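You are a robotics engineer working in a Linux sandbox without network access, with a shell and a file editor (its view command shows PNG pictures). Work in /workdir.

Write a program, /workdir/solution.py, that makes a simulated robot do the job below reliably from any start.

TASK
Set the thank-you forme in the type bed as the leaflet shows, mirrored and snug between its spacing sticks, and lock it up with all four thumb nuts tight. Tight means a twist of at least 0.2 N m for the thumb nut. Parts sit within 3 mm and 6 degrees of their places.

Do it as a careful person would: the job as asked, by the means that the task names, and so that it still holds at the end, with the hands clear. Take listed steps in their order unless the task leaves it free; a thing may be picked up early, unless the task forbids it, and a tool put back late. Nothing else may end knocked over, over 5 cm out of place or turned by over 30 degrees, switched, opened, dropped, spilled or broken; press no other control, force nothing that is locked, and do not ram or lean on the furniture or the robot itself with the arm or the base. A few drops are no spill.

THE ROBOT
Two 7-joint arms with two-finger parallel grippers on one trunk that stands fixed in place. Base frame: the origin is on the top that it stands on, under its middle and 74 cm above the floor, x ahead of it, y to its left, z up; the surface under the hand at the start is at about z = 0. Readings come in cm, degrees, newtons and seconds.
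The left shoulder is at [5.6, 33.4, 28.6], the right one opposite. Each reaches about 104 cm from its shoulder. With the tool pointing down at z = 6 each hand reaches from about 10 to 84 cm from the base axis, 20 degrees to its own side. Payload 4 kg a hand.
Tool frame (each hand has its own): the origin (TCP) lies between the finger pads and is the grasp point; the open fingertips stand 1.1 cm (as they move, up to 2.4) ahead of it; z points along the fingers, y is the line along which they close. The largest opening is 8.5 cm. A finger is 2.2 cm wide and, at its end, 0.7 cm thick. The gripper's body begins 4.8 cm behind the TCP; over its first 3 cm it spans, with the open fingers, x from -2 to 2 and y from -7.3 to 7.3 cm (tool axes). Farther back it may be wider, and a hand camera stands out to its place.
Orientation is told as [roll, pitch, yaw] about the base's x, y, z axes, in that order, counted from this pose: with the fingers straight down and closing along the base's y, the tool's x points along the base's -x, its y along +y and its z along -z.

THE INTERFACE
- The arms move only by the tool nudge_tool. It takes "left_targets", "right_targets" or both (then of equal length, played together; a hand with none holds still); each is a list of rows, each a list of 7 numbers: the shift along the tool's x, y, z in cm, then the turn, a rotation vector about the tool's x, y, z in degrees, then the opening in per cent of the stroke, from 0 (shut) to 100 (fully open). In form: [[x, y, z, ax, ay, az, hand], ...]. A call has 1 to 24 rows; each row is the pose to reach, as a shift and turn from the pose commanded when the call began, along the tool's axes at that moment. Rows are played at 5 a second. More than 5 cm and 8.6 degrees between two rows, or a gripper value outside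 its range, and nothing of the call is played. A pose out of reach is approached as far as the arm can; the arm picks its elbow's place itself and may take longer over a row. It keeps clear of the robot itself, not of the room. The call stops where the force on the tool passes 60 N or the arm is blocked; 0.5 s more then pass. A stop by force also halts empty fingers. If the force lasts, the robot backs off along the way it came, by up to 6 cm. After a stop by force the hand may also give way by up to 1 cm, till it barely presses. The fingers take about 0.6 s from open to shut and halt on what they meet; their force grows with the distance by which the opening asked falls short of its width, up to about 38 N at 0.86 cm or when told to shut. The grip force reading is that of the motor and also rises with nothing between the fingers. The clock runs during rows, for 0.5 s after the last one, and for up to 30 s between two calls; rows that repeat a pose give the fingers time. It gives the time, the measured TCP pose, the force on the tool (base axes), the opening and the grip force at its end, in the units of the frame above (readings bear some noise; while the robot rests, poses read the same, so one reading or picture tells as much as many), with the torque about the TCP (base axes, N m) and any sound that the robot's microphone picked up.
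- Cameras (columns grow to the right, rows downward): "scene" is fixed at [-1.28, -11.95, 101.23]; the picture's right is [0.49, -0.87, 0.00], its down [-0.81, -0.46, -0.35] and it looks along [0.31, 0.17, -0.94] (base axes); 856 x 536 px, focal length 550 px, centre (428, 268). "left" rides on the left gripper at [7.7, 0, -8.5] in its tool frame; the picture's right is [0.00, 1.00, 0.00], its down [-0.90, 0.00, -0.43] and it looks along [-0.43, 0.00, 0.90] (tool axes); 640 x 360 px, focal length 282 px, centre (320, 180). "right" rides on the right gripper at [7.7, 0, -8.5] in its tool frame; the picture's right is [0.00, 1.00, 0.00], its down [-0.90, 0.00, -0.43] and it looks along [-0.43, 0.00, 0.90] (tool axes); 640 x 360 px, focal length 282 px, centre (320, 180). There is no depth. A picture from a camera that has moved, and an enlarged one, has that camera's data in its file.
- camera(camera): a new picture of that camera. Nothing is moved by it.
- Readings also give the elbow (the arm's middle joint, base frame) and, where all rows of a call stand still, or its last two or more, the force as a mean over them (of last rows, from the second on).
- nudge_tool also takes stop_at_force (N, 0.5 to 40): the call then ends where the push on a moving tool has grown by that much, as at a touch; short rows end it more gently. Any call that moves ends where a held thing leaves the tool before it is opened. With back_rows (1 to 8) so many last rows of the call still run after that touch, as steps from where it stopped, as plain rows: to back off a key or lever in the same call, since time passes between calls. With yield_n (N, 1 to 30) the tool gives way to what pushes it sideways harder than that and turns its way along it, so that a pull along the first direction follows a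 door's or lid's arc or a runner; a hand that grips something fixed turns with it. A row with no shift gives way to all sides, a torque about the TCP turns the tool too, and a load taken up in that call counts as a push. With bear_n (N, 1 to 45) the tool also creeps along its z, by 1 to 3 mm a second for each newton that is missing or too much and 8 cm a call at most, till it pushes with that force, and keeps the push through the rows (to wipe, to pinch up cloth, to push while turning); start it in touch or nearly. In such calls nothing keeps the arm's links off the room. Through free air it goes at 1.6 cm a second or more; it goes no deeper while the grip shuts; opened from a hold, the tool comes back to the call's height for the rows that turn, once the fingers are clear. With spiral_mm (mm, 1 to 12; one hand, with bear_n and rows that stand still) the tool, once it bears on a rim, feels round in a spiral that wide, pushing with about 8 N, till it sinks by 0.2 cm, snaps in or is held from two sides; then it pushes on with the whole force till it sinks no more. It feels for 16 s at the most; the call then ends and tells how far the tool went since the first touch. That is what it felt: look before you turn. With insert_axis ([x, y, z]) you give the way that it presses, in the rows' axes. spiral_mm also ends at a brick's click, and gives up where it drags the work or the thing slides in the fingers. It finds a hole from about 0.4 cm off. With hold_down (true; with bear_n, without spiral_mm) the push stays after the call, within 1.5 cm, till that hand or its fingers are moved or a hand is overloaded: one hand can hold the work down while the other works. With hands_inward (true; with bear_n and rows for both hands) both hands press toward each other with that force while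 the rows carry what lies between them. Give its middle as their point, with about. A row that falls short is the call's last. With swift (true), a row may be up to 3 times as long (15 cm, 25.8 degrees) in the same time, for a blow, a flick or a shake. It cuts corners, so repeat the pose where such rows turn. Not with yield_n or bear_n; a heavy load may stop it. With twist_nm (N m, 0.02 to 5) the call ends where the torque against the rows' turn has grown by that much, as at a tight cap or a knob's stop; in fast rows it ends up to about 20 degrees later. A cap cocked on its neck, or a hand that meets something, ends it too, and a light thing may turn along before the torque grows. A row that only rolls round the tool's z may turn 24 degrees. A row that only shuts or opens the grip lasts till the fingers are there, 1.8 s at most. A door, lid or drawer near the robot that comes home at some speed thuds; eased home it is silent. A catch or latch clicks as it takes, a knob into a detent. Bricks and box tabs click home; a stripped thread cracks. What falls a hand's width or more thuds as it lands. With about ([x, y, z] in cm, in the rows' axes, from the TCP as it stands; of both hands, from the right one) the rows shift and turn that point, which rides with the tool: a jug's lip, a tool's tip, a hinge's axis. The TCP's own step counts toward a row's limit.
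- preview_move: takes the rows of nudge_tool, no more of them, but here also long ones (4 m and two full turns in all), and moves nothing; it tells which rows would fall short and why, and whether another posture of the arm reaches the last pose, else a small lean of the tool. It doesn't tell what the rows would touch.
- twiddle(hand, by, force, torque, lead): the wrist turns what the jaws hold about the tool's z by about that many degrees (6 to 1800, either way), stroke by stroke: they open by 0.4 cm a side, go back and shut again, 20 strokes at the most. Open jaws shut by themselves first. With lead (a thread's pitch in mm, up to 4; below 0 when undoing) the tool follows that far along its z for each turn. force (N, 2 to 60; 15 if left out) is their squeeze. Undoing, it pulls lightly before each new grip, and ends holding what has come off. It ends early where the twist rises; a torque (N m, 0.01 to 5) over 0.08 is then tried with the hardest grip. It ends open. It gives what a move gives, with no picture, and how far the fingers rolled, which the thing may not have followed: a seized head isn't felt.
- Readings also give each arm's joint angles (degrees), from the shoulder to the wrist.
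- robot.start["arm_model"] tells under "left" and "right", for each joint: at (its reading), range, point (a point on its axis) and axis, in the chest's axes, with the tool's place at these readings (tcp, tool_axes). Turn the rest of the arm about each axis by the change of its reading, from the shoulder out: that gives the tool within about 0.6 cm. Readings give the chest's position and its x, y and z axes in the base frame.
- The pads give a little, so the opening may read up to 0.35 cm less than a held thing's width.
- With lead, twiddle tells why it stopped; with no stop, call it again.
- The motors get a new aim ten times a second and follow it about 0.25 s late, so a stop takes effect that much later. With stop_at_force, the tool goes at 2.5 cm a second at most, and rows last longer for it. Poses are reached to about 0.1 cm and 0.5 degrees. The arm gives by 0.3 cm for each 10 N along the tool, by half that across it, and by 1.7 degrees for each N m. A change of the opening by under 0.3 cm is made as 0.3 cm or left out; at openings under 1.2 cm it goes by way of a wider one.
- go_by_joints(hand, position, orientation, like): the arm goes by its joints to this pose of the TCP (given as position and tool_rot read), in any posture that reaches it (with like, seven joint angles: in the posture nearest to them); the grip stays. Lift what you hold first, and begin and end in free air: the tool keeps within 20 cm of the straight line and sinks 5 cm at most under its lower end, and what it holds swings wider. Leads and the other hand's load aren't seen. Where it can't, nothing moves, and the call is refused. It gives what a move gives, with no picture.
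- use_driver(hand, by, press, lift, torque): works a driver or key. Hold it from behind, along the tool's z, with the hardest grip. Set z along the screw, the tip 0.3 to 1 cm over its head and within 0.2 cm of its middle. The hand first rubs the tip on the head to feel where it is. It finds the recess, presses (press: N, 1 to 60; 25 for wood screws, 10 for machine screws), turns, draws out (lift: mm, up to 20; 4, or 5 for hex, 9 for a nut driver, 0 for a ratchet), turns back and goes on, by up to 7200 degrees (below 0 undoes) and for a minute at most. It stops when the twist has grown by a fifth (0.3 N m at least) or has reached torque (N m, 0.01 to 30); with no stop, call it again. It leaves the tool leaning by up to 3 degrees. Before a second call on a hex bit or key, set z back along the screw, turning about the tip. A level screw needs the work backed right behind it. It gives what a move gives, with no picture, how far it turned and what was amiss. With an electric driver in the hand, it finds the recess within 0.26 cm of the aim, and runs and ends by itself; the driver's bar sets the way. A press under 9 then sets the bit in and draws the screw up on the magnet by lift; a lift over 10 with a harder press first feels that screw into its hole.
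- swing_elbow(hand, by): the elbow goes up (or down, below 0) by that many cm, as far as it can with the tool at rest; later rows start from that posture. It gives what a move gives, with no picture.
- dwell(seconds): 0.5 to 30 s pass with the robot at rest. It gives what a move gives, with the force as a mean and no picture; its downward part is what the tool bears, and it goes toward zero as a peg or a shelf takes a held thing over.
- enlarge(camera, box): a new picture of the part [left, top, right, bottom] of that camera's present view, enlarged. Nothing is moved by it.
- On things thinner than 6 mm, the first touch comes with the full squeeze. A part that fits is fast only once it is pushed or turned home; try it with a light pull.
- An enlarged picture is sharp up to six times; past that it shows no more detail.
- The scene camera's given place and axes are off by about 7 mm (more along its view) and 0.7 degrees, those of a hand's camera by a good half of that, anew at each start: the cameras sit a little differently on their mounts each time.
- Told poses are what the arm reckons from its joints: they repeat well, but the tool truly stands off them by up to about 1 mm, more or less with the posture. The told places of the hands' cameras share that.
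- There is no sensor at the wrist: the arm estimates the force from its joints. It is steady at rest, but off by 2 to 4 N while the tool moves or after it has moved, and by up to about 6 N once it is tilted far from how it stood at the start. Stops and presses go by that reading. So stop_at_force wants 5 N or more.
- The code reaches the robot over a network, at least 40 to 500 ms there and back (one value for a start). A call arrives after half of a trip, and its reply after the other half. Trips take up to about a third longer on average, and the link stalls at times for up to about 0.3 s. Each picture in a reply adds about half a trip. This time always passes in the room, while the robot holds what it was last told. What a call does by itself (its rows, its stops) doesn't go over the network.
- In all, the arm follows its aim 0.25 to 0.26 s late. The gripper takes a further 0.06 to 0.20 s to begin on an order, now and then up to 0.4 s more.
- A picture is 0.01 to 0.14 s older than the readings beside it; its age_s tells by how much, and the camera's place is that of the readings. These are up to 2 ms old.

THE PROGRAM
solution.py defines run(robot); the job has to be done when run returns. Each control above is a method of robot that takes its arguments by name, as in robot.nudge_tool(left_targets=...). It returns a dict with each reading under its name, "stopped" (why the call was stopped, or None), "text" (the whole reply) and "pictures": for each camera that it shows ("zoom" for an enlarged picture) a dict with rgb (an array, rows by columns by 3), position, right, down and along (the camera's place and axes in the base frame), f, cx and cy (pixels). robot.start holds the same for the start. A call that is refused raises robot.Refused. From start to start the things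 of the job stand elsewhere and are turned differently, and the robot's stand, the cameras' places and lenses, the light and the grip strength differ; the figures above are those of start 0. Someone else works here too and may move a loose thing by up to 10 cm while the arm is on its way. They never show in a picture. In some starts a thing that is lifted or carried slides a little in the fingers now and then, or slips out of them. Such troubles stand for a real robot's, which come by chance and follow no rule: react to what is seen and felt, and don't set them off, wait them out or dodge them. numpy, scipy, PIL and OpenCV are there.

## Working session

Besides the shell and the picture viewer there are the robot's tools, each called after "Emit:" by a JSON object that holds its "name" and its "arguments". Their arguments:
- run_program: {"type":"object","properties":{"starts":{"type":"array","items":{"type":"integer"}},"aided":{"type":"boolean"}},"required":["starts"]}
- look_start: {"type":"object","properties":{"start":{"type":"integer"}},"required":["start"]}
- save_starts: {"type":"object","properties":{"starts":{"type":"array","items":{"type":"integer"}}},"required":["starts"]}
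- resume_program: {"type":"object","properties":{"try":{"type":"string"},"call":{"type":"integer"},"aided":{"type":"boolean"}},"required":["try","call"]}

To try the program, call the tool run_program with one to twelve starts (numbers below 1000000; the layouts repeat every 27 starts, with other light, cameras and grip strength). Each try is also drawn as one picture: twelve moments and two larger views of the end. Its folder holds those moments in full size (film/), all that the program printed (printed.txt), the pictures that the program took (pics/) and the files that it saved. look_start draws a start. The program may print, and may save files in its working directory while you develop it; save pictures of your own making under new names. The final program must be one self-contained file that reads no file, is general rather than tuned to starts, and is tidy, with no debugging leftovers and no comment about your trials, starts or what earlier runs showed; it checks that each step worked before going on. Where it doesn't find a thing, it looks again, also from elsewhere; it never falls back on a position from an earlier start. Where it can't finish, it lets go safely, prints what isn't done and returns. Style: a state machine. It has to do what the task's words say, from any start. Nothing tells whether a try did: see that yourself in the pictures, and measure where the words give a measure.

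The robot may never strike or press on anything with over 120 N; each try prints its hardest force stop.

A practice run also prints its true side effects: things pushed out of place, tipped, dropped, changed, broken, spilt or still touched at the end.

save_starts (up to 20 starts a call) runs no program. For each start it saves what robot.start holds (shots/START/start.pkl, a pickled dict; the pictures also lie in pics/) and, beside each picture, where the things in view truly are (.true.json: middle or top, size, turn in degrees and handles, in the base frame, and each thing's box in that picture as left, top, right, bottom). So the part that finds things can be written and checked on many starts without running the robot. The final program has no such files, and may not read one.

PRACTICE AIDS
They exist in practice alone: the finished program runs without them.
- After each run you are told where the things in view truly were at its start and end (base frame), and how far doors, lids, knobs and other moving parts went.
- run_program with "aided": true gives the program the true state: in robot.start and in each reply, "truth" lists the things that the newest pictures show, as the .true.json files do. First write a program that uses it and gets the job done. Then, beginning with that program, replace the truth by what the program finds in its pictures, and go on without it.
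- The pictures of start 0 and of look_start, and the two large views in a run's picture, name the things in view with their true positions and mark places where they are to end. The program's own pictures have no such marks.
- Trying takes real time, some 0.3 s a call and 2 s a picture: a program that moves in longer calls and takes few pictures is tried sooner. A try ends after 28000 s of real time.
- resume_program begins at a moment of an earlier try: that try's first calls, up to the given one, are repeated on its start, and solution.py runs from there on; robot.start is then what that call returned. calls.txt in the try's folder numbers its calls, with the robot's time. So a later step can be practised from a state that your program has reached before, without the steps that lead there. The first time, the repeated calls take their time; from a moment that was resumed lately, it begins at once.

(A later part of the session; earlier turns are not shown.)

```bash
cd /workdir/dev; sed -n 18,85p p2_vision.py; cat p3_arm.py
```

```text
        self.clear = np.pad(np.ones(np.subtract(self.rgb.shape[:2], 4), np.uint8), 2)
        for hull in () if gap is None else finger_hulls(gap - 0.1):
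            corners = self.pixels(apply(inv(CAMERA @ mount_error), hull))
            cv2.fillConvexPoly(self.clear, cv2.convexHull(corners.astype(np.int32)), 0)

    def pixels(self, local):
        return self.centre + self.f * local[..., :2] / np.maximum(local[..., 2:], 0.1)

    def project(self, points):
        return self.pixels(apply(inv(self.pose), points))

    def ground(self, pixels, z):
        """Where the rays through these pixels meet the level z."""
        flat = (np.asarray(pixels, float) - self.centre) / self.f
        rays = np.concatenate([flat, np.ones_like(flat[..., :1])], -1) @ self.pose[:3, :3].T
        return self.pose[:3, 3] + rays * (z - self.pose[2, 3]) / np.minimum(rays[..., 2:], -0.05)

    def shows(self, points):
        return sample(self.clear, self.project(points)[None])[0] > 0

    def mask(self, kind):
        """The pixels that have the colour of this kind of thing, judged against the table's."""
        colour = self.log_colour - self.table_colour
        red, yellow = colour[..., 0] - colour[..., 1], colour[..., 1] - colour[..., 2]
        light = colour[..., 1] - np.percentile(colour[..., 1], 75)
        table = (np.abs(red) < 0.1) & (np.abs(yellow) < 0.14) & (light > -0.6)
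        masks = {"bar": red > 0.55,
                 "stick": (red < -0.33) & (yellow < -0.28),
                 "nut": (yellow > 0.55) & (red > 0.1) & (red < 0.55),
                 "sort": (yellow > 0.1) & (yellow < 0.5) & (red > 0) & (red < 0.09 + yellow / 2),
                 "maybe bar": (red > 0.35) & (yellow < 0.3),
                 "maybe stick": red < 0.35 * yellow - 0.1,
                 "maybe nut": yellow > 0.3,
                 "maybe sort": table,
                 "pale": (yellow > -0.06) & (red > -0.06) & (red < 0.2),
                 "bed": (red + yellow < -0.1) & (red > -0.33) & (light < -0.25),
                 "case": (red > 0.14) & (red < 0.55) & (yellow < 0.3),
                 "table": table}
        return masks[kind].astype(np.uint8) & self.clear

    def paint(self, mask, things):
        """Draws the things into a mask, the farthest first. Glyphs come out as 0."""
        def outline(points):
            return np.int32(16 * np.clip(self.pixels(apply(local, points)), -2000, 2000))

        for thing in sorted(things, key=lambda thing: -norm(thing.pose[:3, 3] - self.pose[:3, 3])):
            local = inv(self.pose) @ thing.pose
            for piece in thing.shape.solids:
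                cv2.fillConvexPoly(mask, cv2.convexHull(outline(piece)), 1, shift=4)
            if thing.shape.glyph and local[:3, 2] @ local[:3, 3] < -SORT_HEIGHT / 2:
                cv2.fillPoly(mask, [outline(ring @ np.eye(2, 3) + (0, 0, SORT_HEIGHT / 2))
                                    for ring in thing.shape.glyph], 0, shift=4)
        return mask

    def covered(self, things):
        """The pixels on these things and close by them."""
        return cv2.dilate(self.paint(np.zeros_like(self.clear), things), np.ones((7, 7), np.uint8))

    def hide(self, things):
        """Leaves these things' pixels out of all fits."""
        self.clear = self.clear & (1 - self.covered(things))

    def blobs(self, kind, z, known=()):
        """The rectangle round each patch of a kind's colour at level z: pose, length, width."""
        mask = self.mask(kind) & (1 - self.covered(known))
        mask = cv2.morphologyEx(mask, cv2.MORPH_OPEN, np.ones((3, 3), np.uint8))
        for contour in cv2.findContours(mask, cv2.RETR_EXTERNAL, cv2.CHAIN_APPROX_NONE)[0]:
            outline = self.ground(contour[:, 0], z)[:, :2].astype(np.float32)
# ---------------------------------------------------------------- moving

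SHOULDER_Z = 28.6
SHOULDERS = {"left": np.array([6, 33, SHOULDER_Z]), "right": np.array([6, -33, SHOULDER_Z])}
UPPER_ARM, FOREARM, HAND = 42.1, 31.4, 31.0
WRIST_REACH = (25.8, 71.8)
ROLL_LIMIT = 164
REST_HEIGHT = 13
TOUCH = 10            # newtons; well above the error of the force reading

# Balls that cover the hand, in the tool's frame: x, y, z, radius.
HAND_BALLS = np.array([(0, 0, 0, 1.5), (0, 3.2, -2.5, 2.2), (0, -3.2, -2.5, 2.2),
                       (0, 4.8, -6.3, 2.5), (0, -4.8, -6.3, 2.5), (0, 0, -9, 4), (0, 0, -15, 4.7),
                       (0, 0, -22, 4.7), (0, 0, -30, 6), (8, 0, -9.5, 3.2),
                       (5.5, 2.5, -17, 3), (5.5, -2.5, -17, 3)])
# The robot's mast, its foot, its bracket and the arms' columns: pose, size, rounding.
ROBOT_BOXES = [(shift(), (0, 0, 200), 3), (shift(), (0, 0, 8), 5.3), (shift(-1.5, 0, 9), (18, 5.5, 3), 0),
               *((shift(*shoulder[:2]), (0, 0, 60), 5.5) for shoulder in SHOULDERS.values())]
WALL_Y = -36          # in the bed's frame


def links(stance):
    """The upper arm, forearm and hand as vectors in the arm's upright plane, with the elbow up.

    A stance is a pose as the arm sees it: the wrist's bearing and level distance from the shoulder,
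    the TCP's height, the outward and sideways parts of the tool's axis, and the last joint's roll."""
    _, radius, z, outward, sideways, _ = stance
    hand = HAND * np.array([outward, sideways, -np.sqrt(max(0, 1 - outward ** 2 - sideways ** 2))])
    wrist = np.array([radius, 0, z - hand[2] - SHOULDER_Z])
    bend = (UPPER_ARM ** 2 + wrist @ wrist - FOREARM ** 2) / (2 * UPPER_ARM * norm(wrist))
    rise = np.arccos(min(bend, 1)) + np.arctan2(wrist[2], radius)
    upper = UPPER_ARM * np.array([np.cos(rise), 0, np.sin(rise)])
    return upper, wrist - upper, hand


def wrist_bend(stance):
    """The sine of the angle by which the hand hangs below the forearm's line."""
    _, fore, hand = links(stance)
    return (hand[0] * fore[2] - hand[2] * fore[0]) / (HAND * FOREARM)


def rows_needed(a, b, step):
    way = between(a, b)
    return max(norm(way[:3]) / step, norm(way[3:]) / 7.3)


class Rig:
    """The robot with its newest readings."""

    def __init__(self, robot):
        self.robot = robot
        self.readings = robot.start
        self.obstacles = list(ROBOT_BOXES)
        self.arms = [Arm(self, "left"), Arm(self, "right")]

    def learn_room(self, bed, leaflet, share_seen):
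        """Adds the leaflet's stand, wider if little of it was seen, and the wall behind it to the obstacles."""
        width, height = np.add(LEAFLET_SIZE, (2 if share_seen > 0.6 else 40, 1))
        self.obstacles = ROBOT_BOXES + [(bed @ leaflet @ shift(0, -20, height / 2), (width, 40, height), 0.5),
                                        (bed @ shift(0, WALL_Y - 50), (400, 100, 400), 0)]
        for arm in self.arms:
            arm.reserve_rest()

    def call(self, control, **arguments):
        try:
            reply = getattr(self.robot, control)(**arguments)
        except self.robot.Refused as refusal:
            raise Trouble(f"{control} was refused: {refusal}") from refusal
        if "left_position" in reply:
            self.readings = reply
        return reply


class Arm:
    def __init__(self, rig, name):
        self.rig, self.name = rig, name
        self.shoulder = SHOULDERS[name]
        self.side = np.sign(self.shoulder[1])
        self.opening = STROKE
        self.parked = False
        self.rest = []
        self.load = np.empty((0, 3))
        self.mount_error = np.eye(4)
        self.table_colour = None

    def reading(self, name):
        return np.array(self.rig.readings[f"{self.name}_{name}"], float)

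    @property
    def other(self):
        return next(arm for arm in self.rig.arms if arm is not self)

    @property
    def gap(self):
        return float(self.reading("finger_gap"))

    @property
    def pose(self):
        roll, pitch, yaw = self.reading("tool_rot")
        return shift(*self.reading("position")) @ turn(z=yaw) @ turn(y=pitch) @ turn(x=roll) @ DOWN

    def tool(self, stance):
        """The tool's pose in a stance."""
        upper, fore, hand = links(stance)
        hinge = np.cross(unit(hand), unit(fore)) - (0, 0.3, 0)
        front = unit(np.cross(hinge, hand))
        pose = shift(*(upper + fore + hand))
        pose[:3, :3] = np.transpose([front, np.cross(unit(hand), front), unit(hand)])
        return shift(*self.shoulder) @ turn(z=stance[0]) @ pose @ turn(z=-stance[5])

    def stance(self, tool):
        wrist = tool[:3, 3] - HAND * tool[:3, 2] - self.shoulder
        axis = apply(turn(z=-heading(wrist)), tool[:3, 2])
        stance = np.array([heading(wrist), norm(wrist[:2]), tool[2, 3], *axis[:2], 0])
        stance[5] = -heading(tool[:3, 0] @ self.tool(stance)[:3, :3])
        return stance

    @property
    def roll(self):
        return -self.side * self.reading("joint angles")[6]

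    def clearance(self, tool):
        """The least distance of the hand, its load and the arm from the robot, the leaflet and the wall."""
        centres = apply(tool, np.vstack([HAND_BALLS[:, :3], self.load]))
        radii = np.r_[HAND_BALLS[:, 3], [0.5] * len(self.load)]
        gaps = [box_distance(centres, pose, size) - rounding - radii
                for pose, size, rounding in self.rig.obstacles + self.other.rest]
        arm = np.linspace(self.shoulder, tool[:3, 3] - HAND * tool[:3, 2], 12)
        from_mast = norm(arm[:, :2], axis=1) - 7.5 - 2 * np.sin(np.linspace(0, np.pi, 12))
        return min(np.min(gaps), from_mast.min())

    def reaches(self, tool, margin=0.5):
        """Whether the arm can take this pose, well off its limits and its singular postures."""
        wrist = tool[:3, 3] - HAND * tool[:3, 2] - self.shoulder
        if tool[2, 2] > -0.35 or not WRIST_REACH[0] < norm(wrist) < WRIST_REACH[1]:
            return False
        stance = self.stance(tool)
        upper, fore, hand = map(unit, links(stance))
        return (-97 < self.side * stance[0] < 115 and abs(stance[5]) < ROLL_LIMIT
                and upper[0] > 0.12 and hand @ fore > -0.3
                and wrist_bend(stance) > 0.5 + 0.4 * hand[2] and self.clearance(tool) > margin)

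    def strain(self, tool):
        """A cost for a pose that grows toward the arm's limits and toward obstacles."""
        stance = self.stance(tool)
        return (abs(stance[5]) ** 3 / 4e5 + 30 * max(0, 0.4 - wrist_bend(stance))
                + 3 * max(0, 11 - links(stance)[0][0]) + 6 * max(0, 3.5 - self.clearance(tool)))

    @property
    def holding(self):
        return self.opening == 0 and self.gap > 0.7

    def rows(self, poses):
        here = self.pose
        return {f"{self.name}_targets": [[*between(here, pose).tolist(), 100 * self.opening / STROKE]
                                         for pose in poses]}

    def play(self, poses, **options):
        """Runs through the poses and comes to rest. Returns why it stopped early, or None."""
        for first in range(0, len(poses), 22):
            part = poses[first:first + 22]
            reply = self.rig.call("nudge_tool", **self.rows(part + part[-1:] * 2), **options)
            if "left the tool" in (reply["stopped"] or ""):
                raise Trouble("the part has slipped out of the fingers")
            if reply["stopped"]:
                return reply["stopped"]
        return None

    def line(self, *goals, step=2.0, **options):
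        """Goes straight to each goal in turn. Returns why it stopped early, or None."""
        poses = [self.pose]
        for goal in goals:
            start, count = poses[-1], int(rows_needed(poses[-1], goal, step)) + 1
            poses += [start @ motion(between(start, goal) * (k + 1) / count) for k in range(count)]
        return self.play(poses[1:], **options)

    def feel(self, *goals, step=0.4):
        """Goes straight toward each goal in turn, and tells whether a touch ended the move."""
        return bool(self.line(*goals, step=step, stop_at_force=TOUCH))

    def feel_round(self):
        """Bears down lightly and feels round in a spiral until the held part sinks."""
        self.rig.call("nudge_tool", **self.rows([self.pose] * 3), bear_n=6, spiral_mm=4)

    def set_fingers(self, opening):
        opening = float(np.clip(opening, 0, STROKE))
        if opening != self.opening:
            self.opening, self.load = opening, np.empty((0, 3))
            self.play([self.pose])

    def sweep(self, start, goal, step):
        """The poses from one stance to another, a row apart."""
        probes = [self.tool(stance) for stance in np.linspace(start, goal, 13)]
        count = 12 * max(rows_needed(a, b, step) for a, b in zip(probes, probes[1:]))
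        return (self.tool(stance) for stance in np.linspace(start, goal, int(count) + 2)[1:])

    def route(self, goal):
        """Stances that lead clear of everything to a pose: straight, or else by short detours."""
        def needed(pose):
            return min(1.5, *(clearance - 0.4 + 0.1 * norm(pose[:3, 3] - end[:3, 3]) for end, clearance in ends))

        def clear(a, b):
            return all(self.clearance(pose) > needed(pose) for pose in self.sweep(a, b, 2))

        def detour(via):
            return sum(norm((via - end) * (0.7, 1, 1, 30, 30, 0.15)) for end in (start, finish))

        ends = [(end, self.clearance(end)) for end in (self.pose, goal)]
        start, finish = self.stance(self.pose), self.stance(goal)
        start[5] = self.roll + wrap(start[5] - self.roll)
        if clear(start, finish):
            return [start, finish]
        heights = np.unique(np.ceil([start[2], finish[2], start[2] + 8, REST_HEIGHT]) // 2 * 2 + 1)
        grid = np.array(list(product(range(-100, 101, 10), (29, 37, 45, 55), heights, [0], [0],
                                     range(-160, 161, 40))))
        vias = (via for via in [start + (0, 0, 6, 0, 0, 0)] + sorted(grid, key=detour)
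                if links(via)[0][0] > 8 and self.reaches(self.tool(via), needed(self.tool(via)) + 1))
        outward, inward = [[start]], [[finish]]
        for via in islice(vias, 300):
            there = next((way + [via] for way in outward[:2] + outward[:1:-1][:3] if clear(way[-1], via)), None)
            onward = next(([via] + way for way in inward[:2] + inward[:1:-1][:3] if clear(way[0], via)), None)
            if there and onward:
                return there + onward[1:]
            outward += [there] if there else []
            inward += [onward] if onward else []
        raise Trouble("there is no clear way for the arm")

    def travel(self, goal, step=4.5):
        """Goes through free air to the goal, with the other arm out of the way."""
        if not self.other.parked:
            self.other.park()
        self.parked = False
        self.fly(goal, step)
        error = between(self.pose, goal)
        if norm(error[:3]) > 0.6 or norm(error[3:]) > 3:
            self.fly(goal, step)
            if apart(self.pose, goal) > 0.6 or norm(between(self.pose, goal)[3:]) > 3:
                raise Trouble("the arm fell short")

    def fly(self, goal, step=4.5):
        way = self.route(goal)
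        poses = [pose for a, b in zip(way, way[1:]) for pose in self.sweep(a, b, step)]
        for part in np.array_split(poses, 1 + len(poses) // 14):
            stopped = self.play(list(part))
            if stopped:
                raise Trouble(stopped)
            self.raise_elbow()

    def raise_elbow(self):
        """Brings the elbow back over the line from shoulder to wrist if it has drifted off."""
        elbow = self.reading("elbow")
        inward = -self.side * apply(turn(z=-self.stance(self.pose)[0]), elbow - self.shoulder)[1]
        if not -10 < inward < np.clip(norm(elbow[:2]) - 10, 2, 10):
            self.rig.call("swing_elbow", hand=self.name, by=30)

    def rest_pose(self):
        """The pose in which the arm is folded up and swung as far to its own side as there is room."""
        rolls, found = sorted((-110, 0, 110), key=lambda roll: abs(roll - self.roll)), []
        for bearing in range(-50, 71, 10):
            poses = [self.tool((self.side * bearing, 29, REST_HEIGHT, 0, 0, roll)) for roll in rolls]
            free = [pose for pose in poses if self.reaches(pose, 1.5)]
            if found and not free:
                break
            found = free
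        return found[0] if found else self.pose

    def reserve_rest(self):
        """Marks the room that the arm takes when it is parked, for the other arm to keep out of."""
        bearing = self.stance(self.rest_pose())[0]
        self.rest = [(shift(*self.shoulder) @ turn(z=bearing) @ shift(16), (32, 0, 100), 7)]

    def park(self):
        self.fly(self.rest_pose())
        self.parked = True

    def look(self, points=None):
        """Takes a picture, enlarged to the given points if there are any."""
        if points is None:
            picture = self.rig.call("camera", camera=self.name)["pictures"][self.name]
        else:
            local = apply(inv(self.pose @ CAMERA @ self.mount_error), points)
            pixels = np.clip(PICTURE / 2 + FOCAL * local[:, :2] / np.maximum(local[:, 2:], 1), 0, PICTURE)
            half = PICTURE / 2 * np.clip(((np.ptp(pixels, axis=0) + 24) / PICTURE).max(), 0.2, 1)
            centre = np.clip((pixels.min(0) + pixels.max(0)) / 2, half, PICTURE - half)
            box = np.round(np.r_[centre - half, centre + half]).astype(int).tolist()
            picture = self.rig.call("enlarge", camera=self.name, box=box)["pictures"]["zoom"]
        view = View(picture, self.gap, self.mount_error, self.table_colour)
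        if view.table_colour is None:
            colours = view.log_colour[view.clear > 0]
            view.table_colour = np.median(colours[colours[:, 1] > np.median(colours[:, 1])]
                                          @ (np.eye(3) - [[0], [1], [0]]), axis=0)
        return view
```

```bash
cd /workdir/dev; sed -n 1,450p p4_job.py
```

```text
# ---------------------------------------------------------------- gripping

UP = np.array([0, 0, 1.0])
SMALL_LEANS, LARGE_LEANS = range(-35, 36, 5), range(-60, 61, 5)


def twins(shape, pose):
    """The poses in which a part looks the same as in this one."""
    step = {"stick": 180, "nut": 30}.get(shape.kind, 360)
    return [pose @ turn(z=yaw) for yaw in range(0, 360, step)]


def deviation(shape, pose, goal):
    """How far a part is from a goal, as a shift and a turn in the goal's axes."""
    if shape is NUT:
        pose = pose @ turn(z=-heading((inv(goal) @ pose)[:, 0]))
    if shape.name in (STICK.name, "H", "O") and pose[:3, 0] @ goal[:3, 0] < 0:
        pose = pose @ turn(z=180)
    return between(goal, pose)


def settled(thing):
    """The thing as it would lie flat, with the least turn."""
    axes = thing.pose[:3, :3].T
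    if thing.shape is NUT:
        axes = [axes[2], unit(np.cross(axes[2], np.cross(UP, axes[2])))]
    axis = max([*axes, *np.negative(axes)], key=lambda axis: axis[2])
    tilt = unit(np.cross(axis, UP)) * np.degrees(np.arccos(min(axis[2], 1)))
    return Thing(thing.shape, moved(thing.pose, (0, 0, 0, *tilt)))


def righted(thing):
    """A tumbled thing after the quarter turn that brings it nearer to standing right way up."""
    pose = settled(thing).pose
    axes = [np.cross(pose[:3, 2], UP), pose[:3, 1], pose[:3, 2]]
    axis = next(axis for axis in axes
                if norm(axis[:2]) > 0.9 and np.abs(axis @ pose[:3, :3]) @ thing.shape.size < STROKE)
    return Thing(thing.shape, moved(pose, (0, 0, 0, *(90 * axis))))


@dataclass
class Grip:
    """A way to hold a part: its pose in the tool's frame, and its width between the pads.

    With a cant, the hand is tipped toward one finger as it takes the part."""
    cost: float
    held: np.ndarray
    width: float
    cant: float

    def tool(self, pose):
        return pose @ inv(self.held)

    def taking(self, pose):
        tips = shift(z=fingertip(self.width))
        return self.tool(pose) @ tips @ turn(x=self.cant) @ inv(tips)


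def grips(thing, tips, leans=None, cants=(0,)):
    """Ways to grip a thing from above, with the fingertips at these heights over its foot.

    Without leans the grip is square: upright, in the middle and across the thing's own y."""
    flat = settled(thing)
    shape, pose, foot = flat.shape, flat.pose, flat.foot
    height = 2 * (pose[2, 3] - foot)
    if shape is not NUT:
        jaws = [(12 * (axis != 1), heading(pose[:, axis]), shape.size[axis])
                for axis in (range(3) if leans else [1])
                if abs(pose[2, axis]) < 0.5 and shape.size[axis] < STROKE]
    elif abs(pose[2, 2]) < 0.5:
        jaws = [(0, heading(pose[:, 2]) + 90, shape.size[0])]
    else:
        jaws = [(0, heading(pose[:, 0]) + yaw, shape.size[0]) for yaw in range(0, 180, 30)]
    far = 2.5 if shape.size[0] > STROKE > height else 0.45
    found = []
    for (cost, yaw, width), side, tip, lean, offset, cant in product(
            jaws, (-90, 90), tips, leans or [0], (0, far, -far) if leans else [0], cants):
        level = foot + max(tip, 0.2 + 1.1 * abs(np.sin(np.radians(lean))) + 0.4 * abs(cant), height - 3.5)
        tool = (shift(*pose[:2, 3], level) @ turn(z=yaw + side) @ shift(offset) @ turn(y=lean)
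                @ DOWN @ shift(z=-fingertip(width)))
        found.append(Grip(cost + 12 * (offset != 0) + 15 * (tip != tips[0]) + 40 * abs(cant),
                          inv(tool) @ pose, width, 50 * cant / (width + 1.5)))
    return found


def carrying_grips(thing, leans=SMALL_LEANS, cants=(0,)):
    return grips(thing, (0.75, 1.35) if thing.shape.kind == "sort" else (0.3, 0.85), leans, cants)


def touches(thing):
    """Ways to set the shut fingertips on the middle of a thing's highest face or edge."""
    points = apply(thing.pose, thing.shape.body)
    top = shift(*points[points[:, 2] > points[:, 2].max() - 0.2].mean(axis=0))
    tools = [top @ shift(z=1.1 * abs(np.sin(np.radians(lean)))) @ turn(z=yaw) @ turn(y=lean) @ DOWN
             @ shift(z=-fingertip(0)) for yaw, lean in product(range(0, 360, 15), SMALL_LEANS)]
    return [Grip(0, inv(tool) @ thing.pose, 0, 0) for tool in tools]


def hand_room(tool, width, opening, boxes):
    """The least distance of the hand from the boxes while the fingers move from a width to an opening."""
    fingers = apply(tool, [point for gap in np.linspace(width, opening, 3) for point in finger_points(gap)])
    centres = np.vstack([fingers, apply(tool, HAND_BALLS[3:, :3])])
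    radii = np.r_[np.zeros(len(fingers)), HAND_BALLS[3:, 3]]
    return np.min(np.array([centres[:, 2], *(box_distance(centres, *box) for box in boxes)]) - radii)


@dataclass
class Transfer:
    """A planned move of the present thing, and the state that ends it."""
    arm: Arm
    grip: Grip
    opening: float
    goal: np.ndarray
    finish: object


# ---------------------------------------------------------------- the job

# Where to look for parts, in the bed's frame: beside it, then before it and on its other side.
SURVEY = [(38, 12), (8, 32), (-14, 6), (-16, 28), (-37, 26), (-36, 2)]
CLEAR_HEIGHT = 8      # of the hand over a grip, on its way to it or from it
HOVER_HEIGHT = 3      # of the hand over a grip, for the last look at the part
CARRY_HEIGHT = 4.6    # of a carried part's foot over the table: over the studs and nuts
SLACK = 0.2           # how far each finger opens to let go
SNUG = 0.12           # how far past touching a push is aimed; the arm gives by that much
THREAD = 0.6          # how far a nut runs down its stud
SEATED, TIGHT = 0.25, 0.5     # torques on a nut in N m, with a margin for the error of the reading
LAST_PULL = 66        # over two facets of a nut's rim, so that even a slipping grip gives all that it can
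MOST_TRIES, MOST_TROUBLES = 16, 20


def around(point, radius):
    return np.add(point, np.c_[circle(radius, corners=8), np.zeros(8)])


def works_at(arm, tool):
    return arm.reaches(tool) and arm.reaches(raised(tool, CLEAR_HEIGHT))


class Job:
    """The state machine. Each state is a method that returns the next one."""

    def __init__(self, robot):
        self.rig = Rig(robot)
        self.arm = self.rig.arms[0]
        self.slots = leaflet_slots()
        self.bed = self.leaflet = self.case = None
        self.things, self.survey_views = [], []
        self.slot = self.thing = self.transfer = self.missing = None
        self.jammed = False
        self.troubles = 0

    def run(self):
        state = self.find_bed
        while state:
            try:
                state = state()
            except (Trouble, ValueError, cv2.error) as trouble:
                print(f"{state.__name__}: {trouble}")
                self.troubles += 1
                if state == self.finish:
                    break
                state = self.recover if self.troubles < MOST_TROUBLES else self.finish
        left = [slot.label for slot in self.slots if not slot.done]
        print(f"Not done: {', '.join(left)}." if left else "The forme is set and locked up.")

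    # ---- what is known of the table

    def placed(self, slot):
        """The part of a slot as it sits when it is in place."""
        return Thing(slot.shape, self.bed @ slot.pose)

    def known(self, kind=None):
        """The loose and the placed parts, or those of one kind."""
        things = self.things + [self.placed(slot) for slot in self.slots if slot.filled]
        return [thing for thing in things if thing is not self.thing and kind in (None, thing.shape.kind)]

    def higher_than(self, thing):
        return [other for other in self.known() if other.pose[2, 3] > thing.pose[2, 3] + 0.25]

    def is_new(self, thing):
        return all(norm(thing.pose[:3, 3] - old.pose[:3, 3]) > 1.1 for old in self.known(thing.shape.kind))

    def lacks(self, shape):
        return (sum(thing.shape is shape for thing in self.things)
                < sum(slot.shape is shape and not slot.filled for slot in self.slots))

    def in_bed(self, pose, margin=0):
        offset = (inv(self.bed) @ pose)[:2, 3] - BED_MIDDLE[:2]
        return bool(np.all(np.abs(offset) < BED.size[:2] / 2 + margin))

    def on_table(self, pose):
        """Whether a place is off the robot and the leaflet, whose pictures look like the parts."""
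        return all(box_distance(pose[:3, 3], *box[:2]) > -0.5 for box in self.rig.obstacles)

    def floor(self, pose):
        """The level of the table, the case's floor or the bed's plate under a pose."""
        if self.in_bed(pose):
            return PLATE_Z
        return float(levels(pose[:3, 3], [(self.case.pose, CASE.size)] if self.case else []))

    def boxes(self, pose, radius=14):
        """What stands round a pose, the present thing apart."""
        boxes = [(self.bed @ place, size) for place, size in BED_BOXES]
        boxes += [(self.case.pose @ place, size) for place, size in CASE_BOXES if self.case]
        boxes += [(thing.pose, size) for thing in self.known() for size in thing.shape.boxes]
        return [box for box in boxes if box_distance((*pose[:2, 3], 1), *box) < radius]

    def remember(self, seen):
        for thing in seen:
            if not any(slot.filled and slot.shape is thing.shape and apart(self.bed @ slot.pose, thing.pose) < 1.5
                       for slot in self.slots):
                self.things = [old for old in self.things if apart(old.pose, thing.pose) > 1.1] + [thing]

    def lose(self, shape, place):
        """Forgets the present thing and has it looked for, starting at a place."""
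        self.things = [thing for thing in self.things if thing is not self.thing]
        self.missing = shape, np.array([*place[:2, 3], 0])
        return self.search

    def doubt_forme(self):
        """Marks the parts of the forme that can be seen whole, to be looked at again."""
        for slot, following in zip(self.slots, self.slots[1:]):
            slot.doubted = slot.filled and (slot.shape.kind == "sort" or slot.shape is STICK and not following.filled)

    def sits_in(self, slot, thing):
        error = deviation(slot.shape, thing.pose, self.bed @ slot.pose)
        if slot.shape is NUT:
            return norm(error[:2]) < 0.5 and error[2] < THREAD + 0.4 and thing.pose[2, 2] > 0.95
        return norm(error[:2]) < (0.3 if slot.shape is BAR else 0.22) and error[2] < 0.3 and norm(error[3:]) < 3

    def before_slot(self, thing):
        """Whether a sort or stick stands on the plate, ready to be slid into its slot."""
        x, y, z, *turned = deviation(thing.shape, thing.pose, self.bed @ self.slot.pose)
        return (thing.shape.kind in ("sort", "stick") and thing.upright
                and -0.4 < x < 2.5 and -0.4 < y < 4.6 and abs(z) < 0.3 and norm(turned) < 12)

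    def free_spots(self, thing):
        """Poses for a thing on bare table, near it and toward the bed first."""
        bare = [(view, view.mask("table")) for view in self.survey_views]
        grid = np.array(list(product(np.linspace(-1, 1, 9), repeat=3))) * (thing.shape.size / 2 + 2.5)
        middle = apply(self.bed, BED_MIDDLE)[:2]
        places = sorted(product(np.arange(18, 60, 3.0), np.arange(-45, 50, 3.0)),
                        key=lambda place: norm(place - thing.pose[:2, 3]) + 0.5 * norm(place - middle))
        for place, yaw in product(places, (0, 45, -45, 90, -90, 135, -135, 180)):
            pose = turn(z=yaw) @ thing.pose
            pose[:3, 3] = *place, thing.pose[2, 3] - thing.foot
            area = apply(pose, grid) * (1, 1, 0)
            if (np.any([sample(mask, view.project(area)[None])[0] for view, mask in bare], axis=0).all()
                    and all(box_distance(area + (0, 0, 0.7), *box[:2]).min() > 0.6
                            for box in self.boxes(pose) + self.rig.obstacles)):
                yield pose

    # ---- looking

    def look_at(self, point, height, unlike=()):
        """Brings a camera over the point: as squarely as it can, or else from other sides than these views."""
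        sights = [(point - view.pose[:3, 3])[:2] / height for view in unlike]
        options = []
        for arm, yaw, lean, ahead, aside in product(self.rig.arms, range(0, 360, 30), (0, 12, -12, 24, -24),
                                                    (0.15, 0.45), (0, 0.4, -0.4)):
            outward = heading(point - arm.shoulder)
            attitude = turn(z=outward) @ turn(y=lean) @ turn(z=yaw - outward) @ DOWN
            sight = apply(turn(z=yaw), (ahead, aside, -1))
            x, y, z = sight @ (attitude @ CAMERA)[:3, :3]
            tool = shift(*(point - sight * height - apply(attitude, CAMERA[:3, 3]))) @ attitude
            if abs(x / z) < 0.55 and -0.12 < y / z < 0.1 and arm.reaches(tool, 2):
                slant = -min(norm(sight[:2] - other) for other in sights) if sights else norm(sight[:2])
                options.append((60 * slant + abs(lean) + self.effort(arm, tool), arm, tool))
        if not options:
            raise Trouble("no camera can be brought there")
        _, arm, tool = min(options, key=lambda option: option[0])
        self.arm, arm.opening = arm, STROKE
        arm.travel(tool)

    def look_at_bed(self, radius=0):
        """Renews the bed's pose from where the hand is, searching within a radius. Tells whether it was seen."""
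        view = self.arm.look(apply(self.bed, BED_MIDDLE + BED.corners * (1 + radius / 10)))
        level = raised(self.bed, -self.bed[2, 3])
        view.hide(self.known())
        if self.arm.holding:
            view.hide([Thing(self.thing.shape, self.arm.pose @ self.transfer.grip.held)])
        bed = fit(BED, level, [view], (0.1, 0.1, 0.03, 0.02, 0.02, 0.1), 0.3)
        if bed.quality < 0.7:
            nearby = [level @ shift(*step) for step in product(range(-radius, radius + 1, 3), repeat=2)]
            pushed = best_fit(BED, nearby, [view], (1, 1, 0.03, 0.02, 0.02, 3), 2)
            bed = pushed if pushed.quality > max(0.7, bed.quality + 0.15) else bed
        if bed.quality > GOOD_FIT:
            self.bed = shift(*bed.pose[:3, 3]) @ turn(z=heading(bed.pose[:, 0]))
        return bed.quality > GOOD_FIT

    def overlook_bed(self):
        """Looks down on the whole bed, which may have been pushed out of its place."""
        self.look_at(apply(self.bed, (7, 6, PLATE_Z)), 26)
        self.look_at_bed(9)

    def scan(self, point, height, radius, sorts):
        """Looks down on the table round a point. Returns the view, if any, and the parts that lie flat."""
        try:
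            self.look_at(point, height)
        except Trouble:
            return None, []
        view = self.arm.look(around(point, radius))
        self.survey_views = (self.survey_views + [view])[:14]
        for pose, length, width in view.blobs("case", 0):
            if abs(length - CASE.size[0]) < 3 and abs(width - CASE.size[1]) < 3:
                case = best_fit(CASE, [pose, pose @ turn(z=90)], [view], reach=2)
                if case.quality > GOOD_FIT and view.shows(apply(case.pose, CASE.edges[:, 0])).mean() > 0.76:
                    self.case = case
        seen = find_plain_parts(view, self.floor)
        for rivals in islice(match_glyphs(view, point, radius, self.floor), 18) if sorts else ():
            place = rivals[0].pose[:3, 3]
            if self.on_table(rivals[0].pose):
                seen += find_sorts(self.arm.look(around(place, 3.5)), place, 1.5, self.floor)
        return view, sorted((thing for thing in seen if self.on_table(thing.pose)), key=lambda thing: thing.quality)

    def silhouettes(self, shape, pose, views):
        supports = [(place, size) for place, size in self.boxes(pose, shape.size.max() / 2 + 2)
                    if max(size[:2]) > 0.6 or shape is not BAR]
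        return Silhouettes(shape, views, self.known(shape.kind), supports)

    def examine(self, shape, pose):
        """Looks at a place from three sides. Returns the new part there, whichever way up it lies, or None."""
        point, views = np.array([*pose[:2, 3], 2]), []
        for _ in range(3):
            self.look_at(point, 20, views)
            views.append(self.arm.look(around(point, shape.size.max() / 2 + 3)))
        silhouettes = self.silhouettes(shape, pose, views)
        thing = silhouettes.anywhere(pose)
        if thing.quality < FAIR_FIT or not self.is_new(thing):
            return None
        if shape.kind != "sort":
            thing = silhouettes.sharpened(thing.pose)
            if shape is not NUT and thing.pose[2, 2] < 0:
                thing.pose = thing.pose @ turn(y=180)
        elif thing.pose[2, 2] > 0.99:
            flat = settled(thing)
            support = levels(apply(flat.pose, 0.85 * shape.body), silhouettes.supports).max()
            flat.pose = raised(flat.pose, support - flat.foot)
            return next(filter(None, (self.see_again(view, flat) for view in views)), None)
        return thing if thing.quality > FAIR_FIT else None

    def see_again(self, view, thing):
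        """The thing as the view shows it near its known pose, or None."""
        shape = thing.shape
        if shape.kind == "sort" and not thing.upright:
            seen = self.silhouettes(shape, thing.pose, [view]).near(thing.pose)
            return seen if seen.quality > FAIR_FIT else None
        view.hide(self.higher_than(thing))
        if shape.kind == "sort":
            sorts = find_sorts(view, thing.pose[:3, 3], 1.2, lambda _: thing.foot)
            seen = next((sort for sort in sorts if sort.shape is shape), None)
        else:
            seen = best_fit(shape, lookalikes(shape, thing.pose), [view])
        if seen is None or seen.quality < FAIR_FIT:
            return None
        # An H all but looks the same turned round; the first close looks settle which way it lies.
        if shape.name != "H" or self.in_bed(seen.pose) or self.slot.tries > 2:
            seen.pose = thing.pose @ motion(deviation(shape, seen.pose, thing.pose))
        return seen

    def measure_hold(self):
        """Sees how the thing sits in the fingers, in which it may have slid."""
        arm, grip, shape = self.arm, self.transfer.grip, self.thing.shape
        if not arm.holding:
            raise Trouble(f"the {shape.name} has left the fingers")
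        pads = arm.pose @ shift(z=fingertip(grip.width) - 0.5)
        from_pads = inv(pads) @ arm.pose @ grip.held
        view = arm.look(apply(pads @ from_pads, 1.2 * shape.corners))

        def local_pose(x, view):
            return inv(view.pose) @ pads @ motion(x) @ from_pads

        x, quality = fit_edges(shape, [view], local_pose, (0.3, 0.03, 0.3, 0.1, 0.3, 0.2), 0.5)
        if x[2] < 0.25:
            x, quality = fit_edges(shape, [view], local_pose, (0.3, 0.03, 0.005, 0.1, 0.1, 0.2), 0.25)
        if quality > 0.45:
            grip.held = inv(arm.pose) @ pads @ motion(x) @ from_pads

    # ---- planning

    def effort(self, arm, tool):
        """A cost for bringing an arm to a pose from where it is."""
        return 8 * (arm is not self.arm) + abs(arm.stance(tool)[5] - arm.roll) / 30 + arm.strain(tool)

    def handiest(self, ways):
        """The arm and the pose, of those given, that take the least effort."""
        ways = [way for way in ways if works_at(*way)]
        if not ways:
            raise Trouble("no hand reaches there")
        return min(ways, key=lambda way: self.effort(*way))

    def plan(self, thing, options, goals, finish):
        """The cheapest Transfer that takes the thing to the first goal that can be reached, or None."""
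        picks, boxes = [], self.boxes(thing.pose)
        for grip in options:
            tool = grip.taking(thing.pose)
            arms = [arm for arm in self.rig.arms if works_at(arm, tool)]
            spare = next((spare for spare in (1.4, 0.9, 0.6, 0.4)
                          if arms and hand_room(tool, grip.width, grip.width + 1.6 * spare, boxes) > 0.05), None)
            if spare:
                cost = grip.cost + 14 / spare + 60 * norm(tool[:2, 2]) + sum(
                    50 * (tool[:3, 1] @ failed[:3, 1]) ** 2 / (1 + 2 * norm(tool[:3, 3] - failed[:3, 3]))
                    for failed in self.slot.failed_grips)
                picks += [(cost + self.effort(arm, tool), arm, grip, grip.width + spare) for arm in arms]
        for goal in goals if picks else ():
            boxes, best, least = self.boxes(goal), None, np.inf
            alike = [goal] if finish == self.drag else twins(thing.shape, goal)
            for (cost, arm, grip, opening), twin in product(sorted(picks, key=lambda pick: pick[0]), alike):
                tool = grip.tool(twin)
                if (cost < least and works_at(arm, tool) and cost + arm.strain(tool) < least
                        and hand_room(tool, grip.width, grip.width + 2 * SLACK, boxes) > 0.03):
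                    best, least = Transfer(arm, grip, opening, twin, finish), cost + arm.strain(tool)
            if best:
                return best
        return None

    def plan_fitting(self, thing):
        """The move that ends with a sort, bar or nut in its slot."""
        shape, goal = thing.shape, self.bed @ self.slot.pose
        if not thing.upright:
            return None
        if shape is BAR:
            return self.plan(thing, grips(thing, [0.55]), [raised(goal, rise) for rise in (1.05, 1.9)], self.lay_bar)
        if shape is NUT:
            return self.plan(thing, grips(thing, [0.45]), [goal], self.start_nut)
        options = grips(thing, STICK.size[2] + np.array([0.14, 0.4]))
        for grip in options:
            grip.held = grip.held @ shift(-0.2)
        return self.plan(thing, options, [goal], self.slide_sort)

    def plan_entry(self, thing):
        """The move that stands a sort or stick on the plate before its slot."""
        offsets = ([(0.35, 2.1)] if thing.shape is STICK
                   else [(0.3, 1.6), (0.3, 2.5), (0.8, 1.6), (1.8, 1.6), (1.8, 3.9)])
        goals = [self.bed @ self.slot.pose @ shift(*offset) for offset in offsets]
        return self.plan(thing, carrying_grips(thing), goals, self.put_down)

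    def plan_righting(self, thing):
        """The move that gives a tumbled part a quarter turn."""
        goals = islice(self.free_spots(righted(thing)), 160)
        return self.plan(thing, carrying_grips(thing, LARGE_LEANS), goals, self.put_down)

    def plan_aside(self, thing, onward=lambda thing: True):
        """The move that lays the thing on bare table, where onward has a move for it."""
        def goals():
            spots = islice(self.free_spots(settled(thing)), 400)
            return islice((spot for spot in spots if onward(Thing(thing.shape, spot))), 40)

        return (self.plan(thing, carrying_grips(thing), goals(), self.put_down)
```

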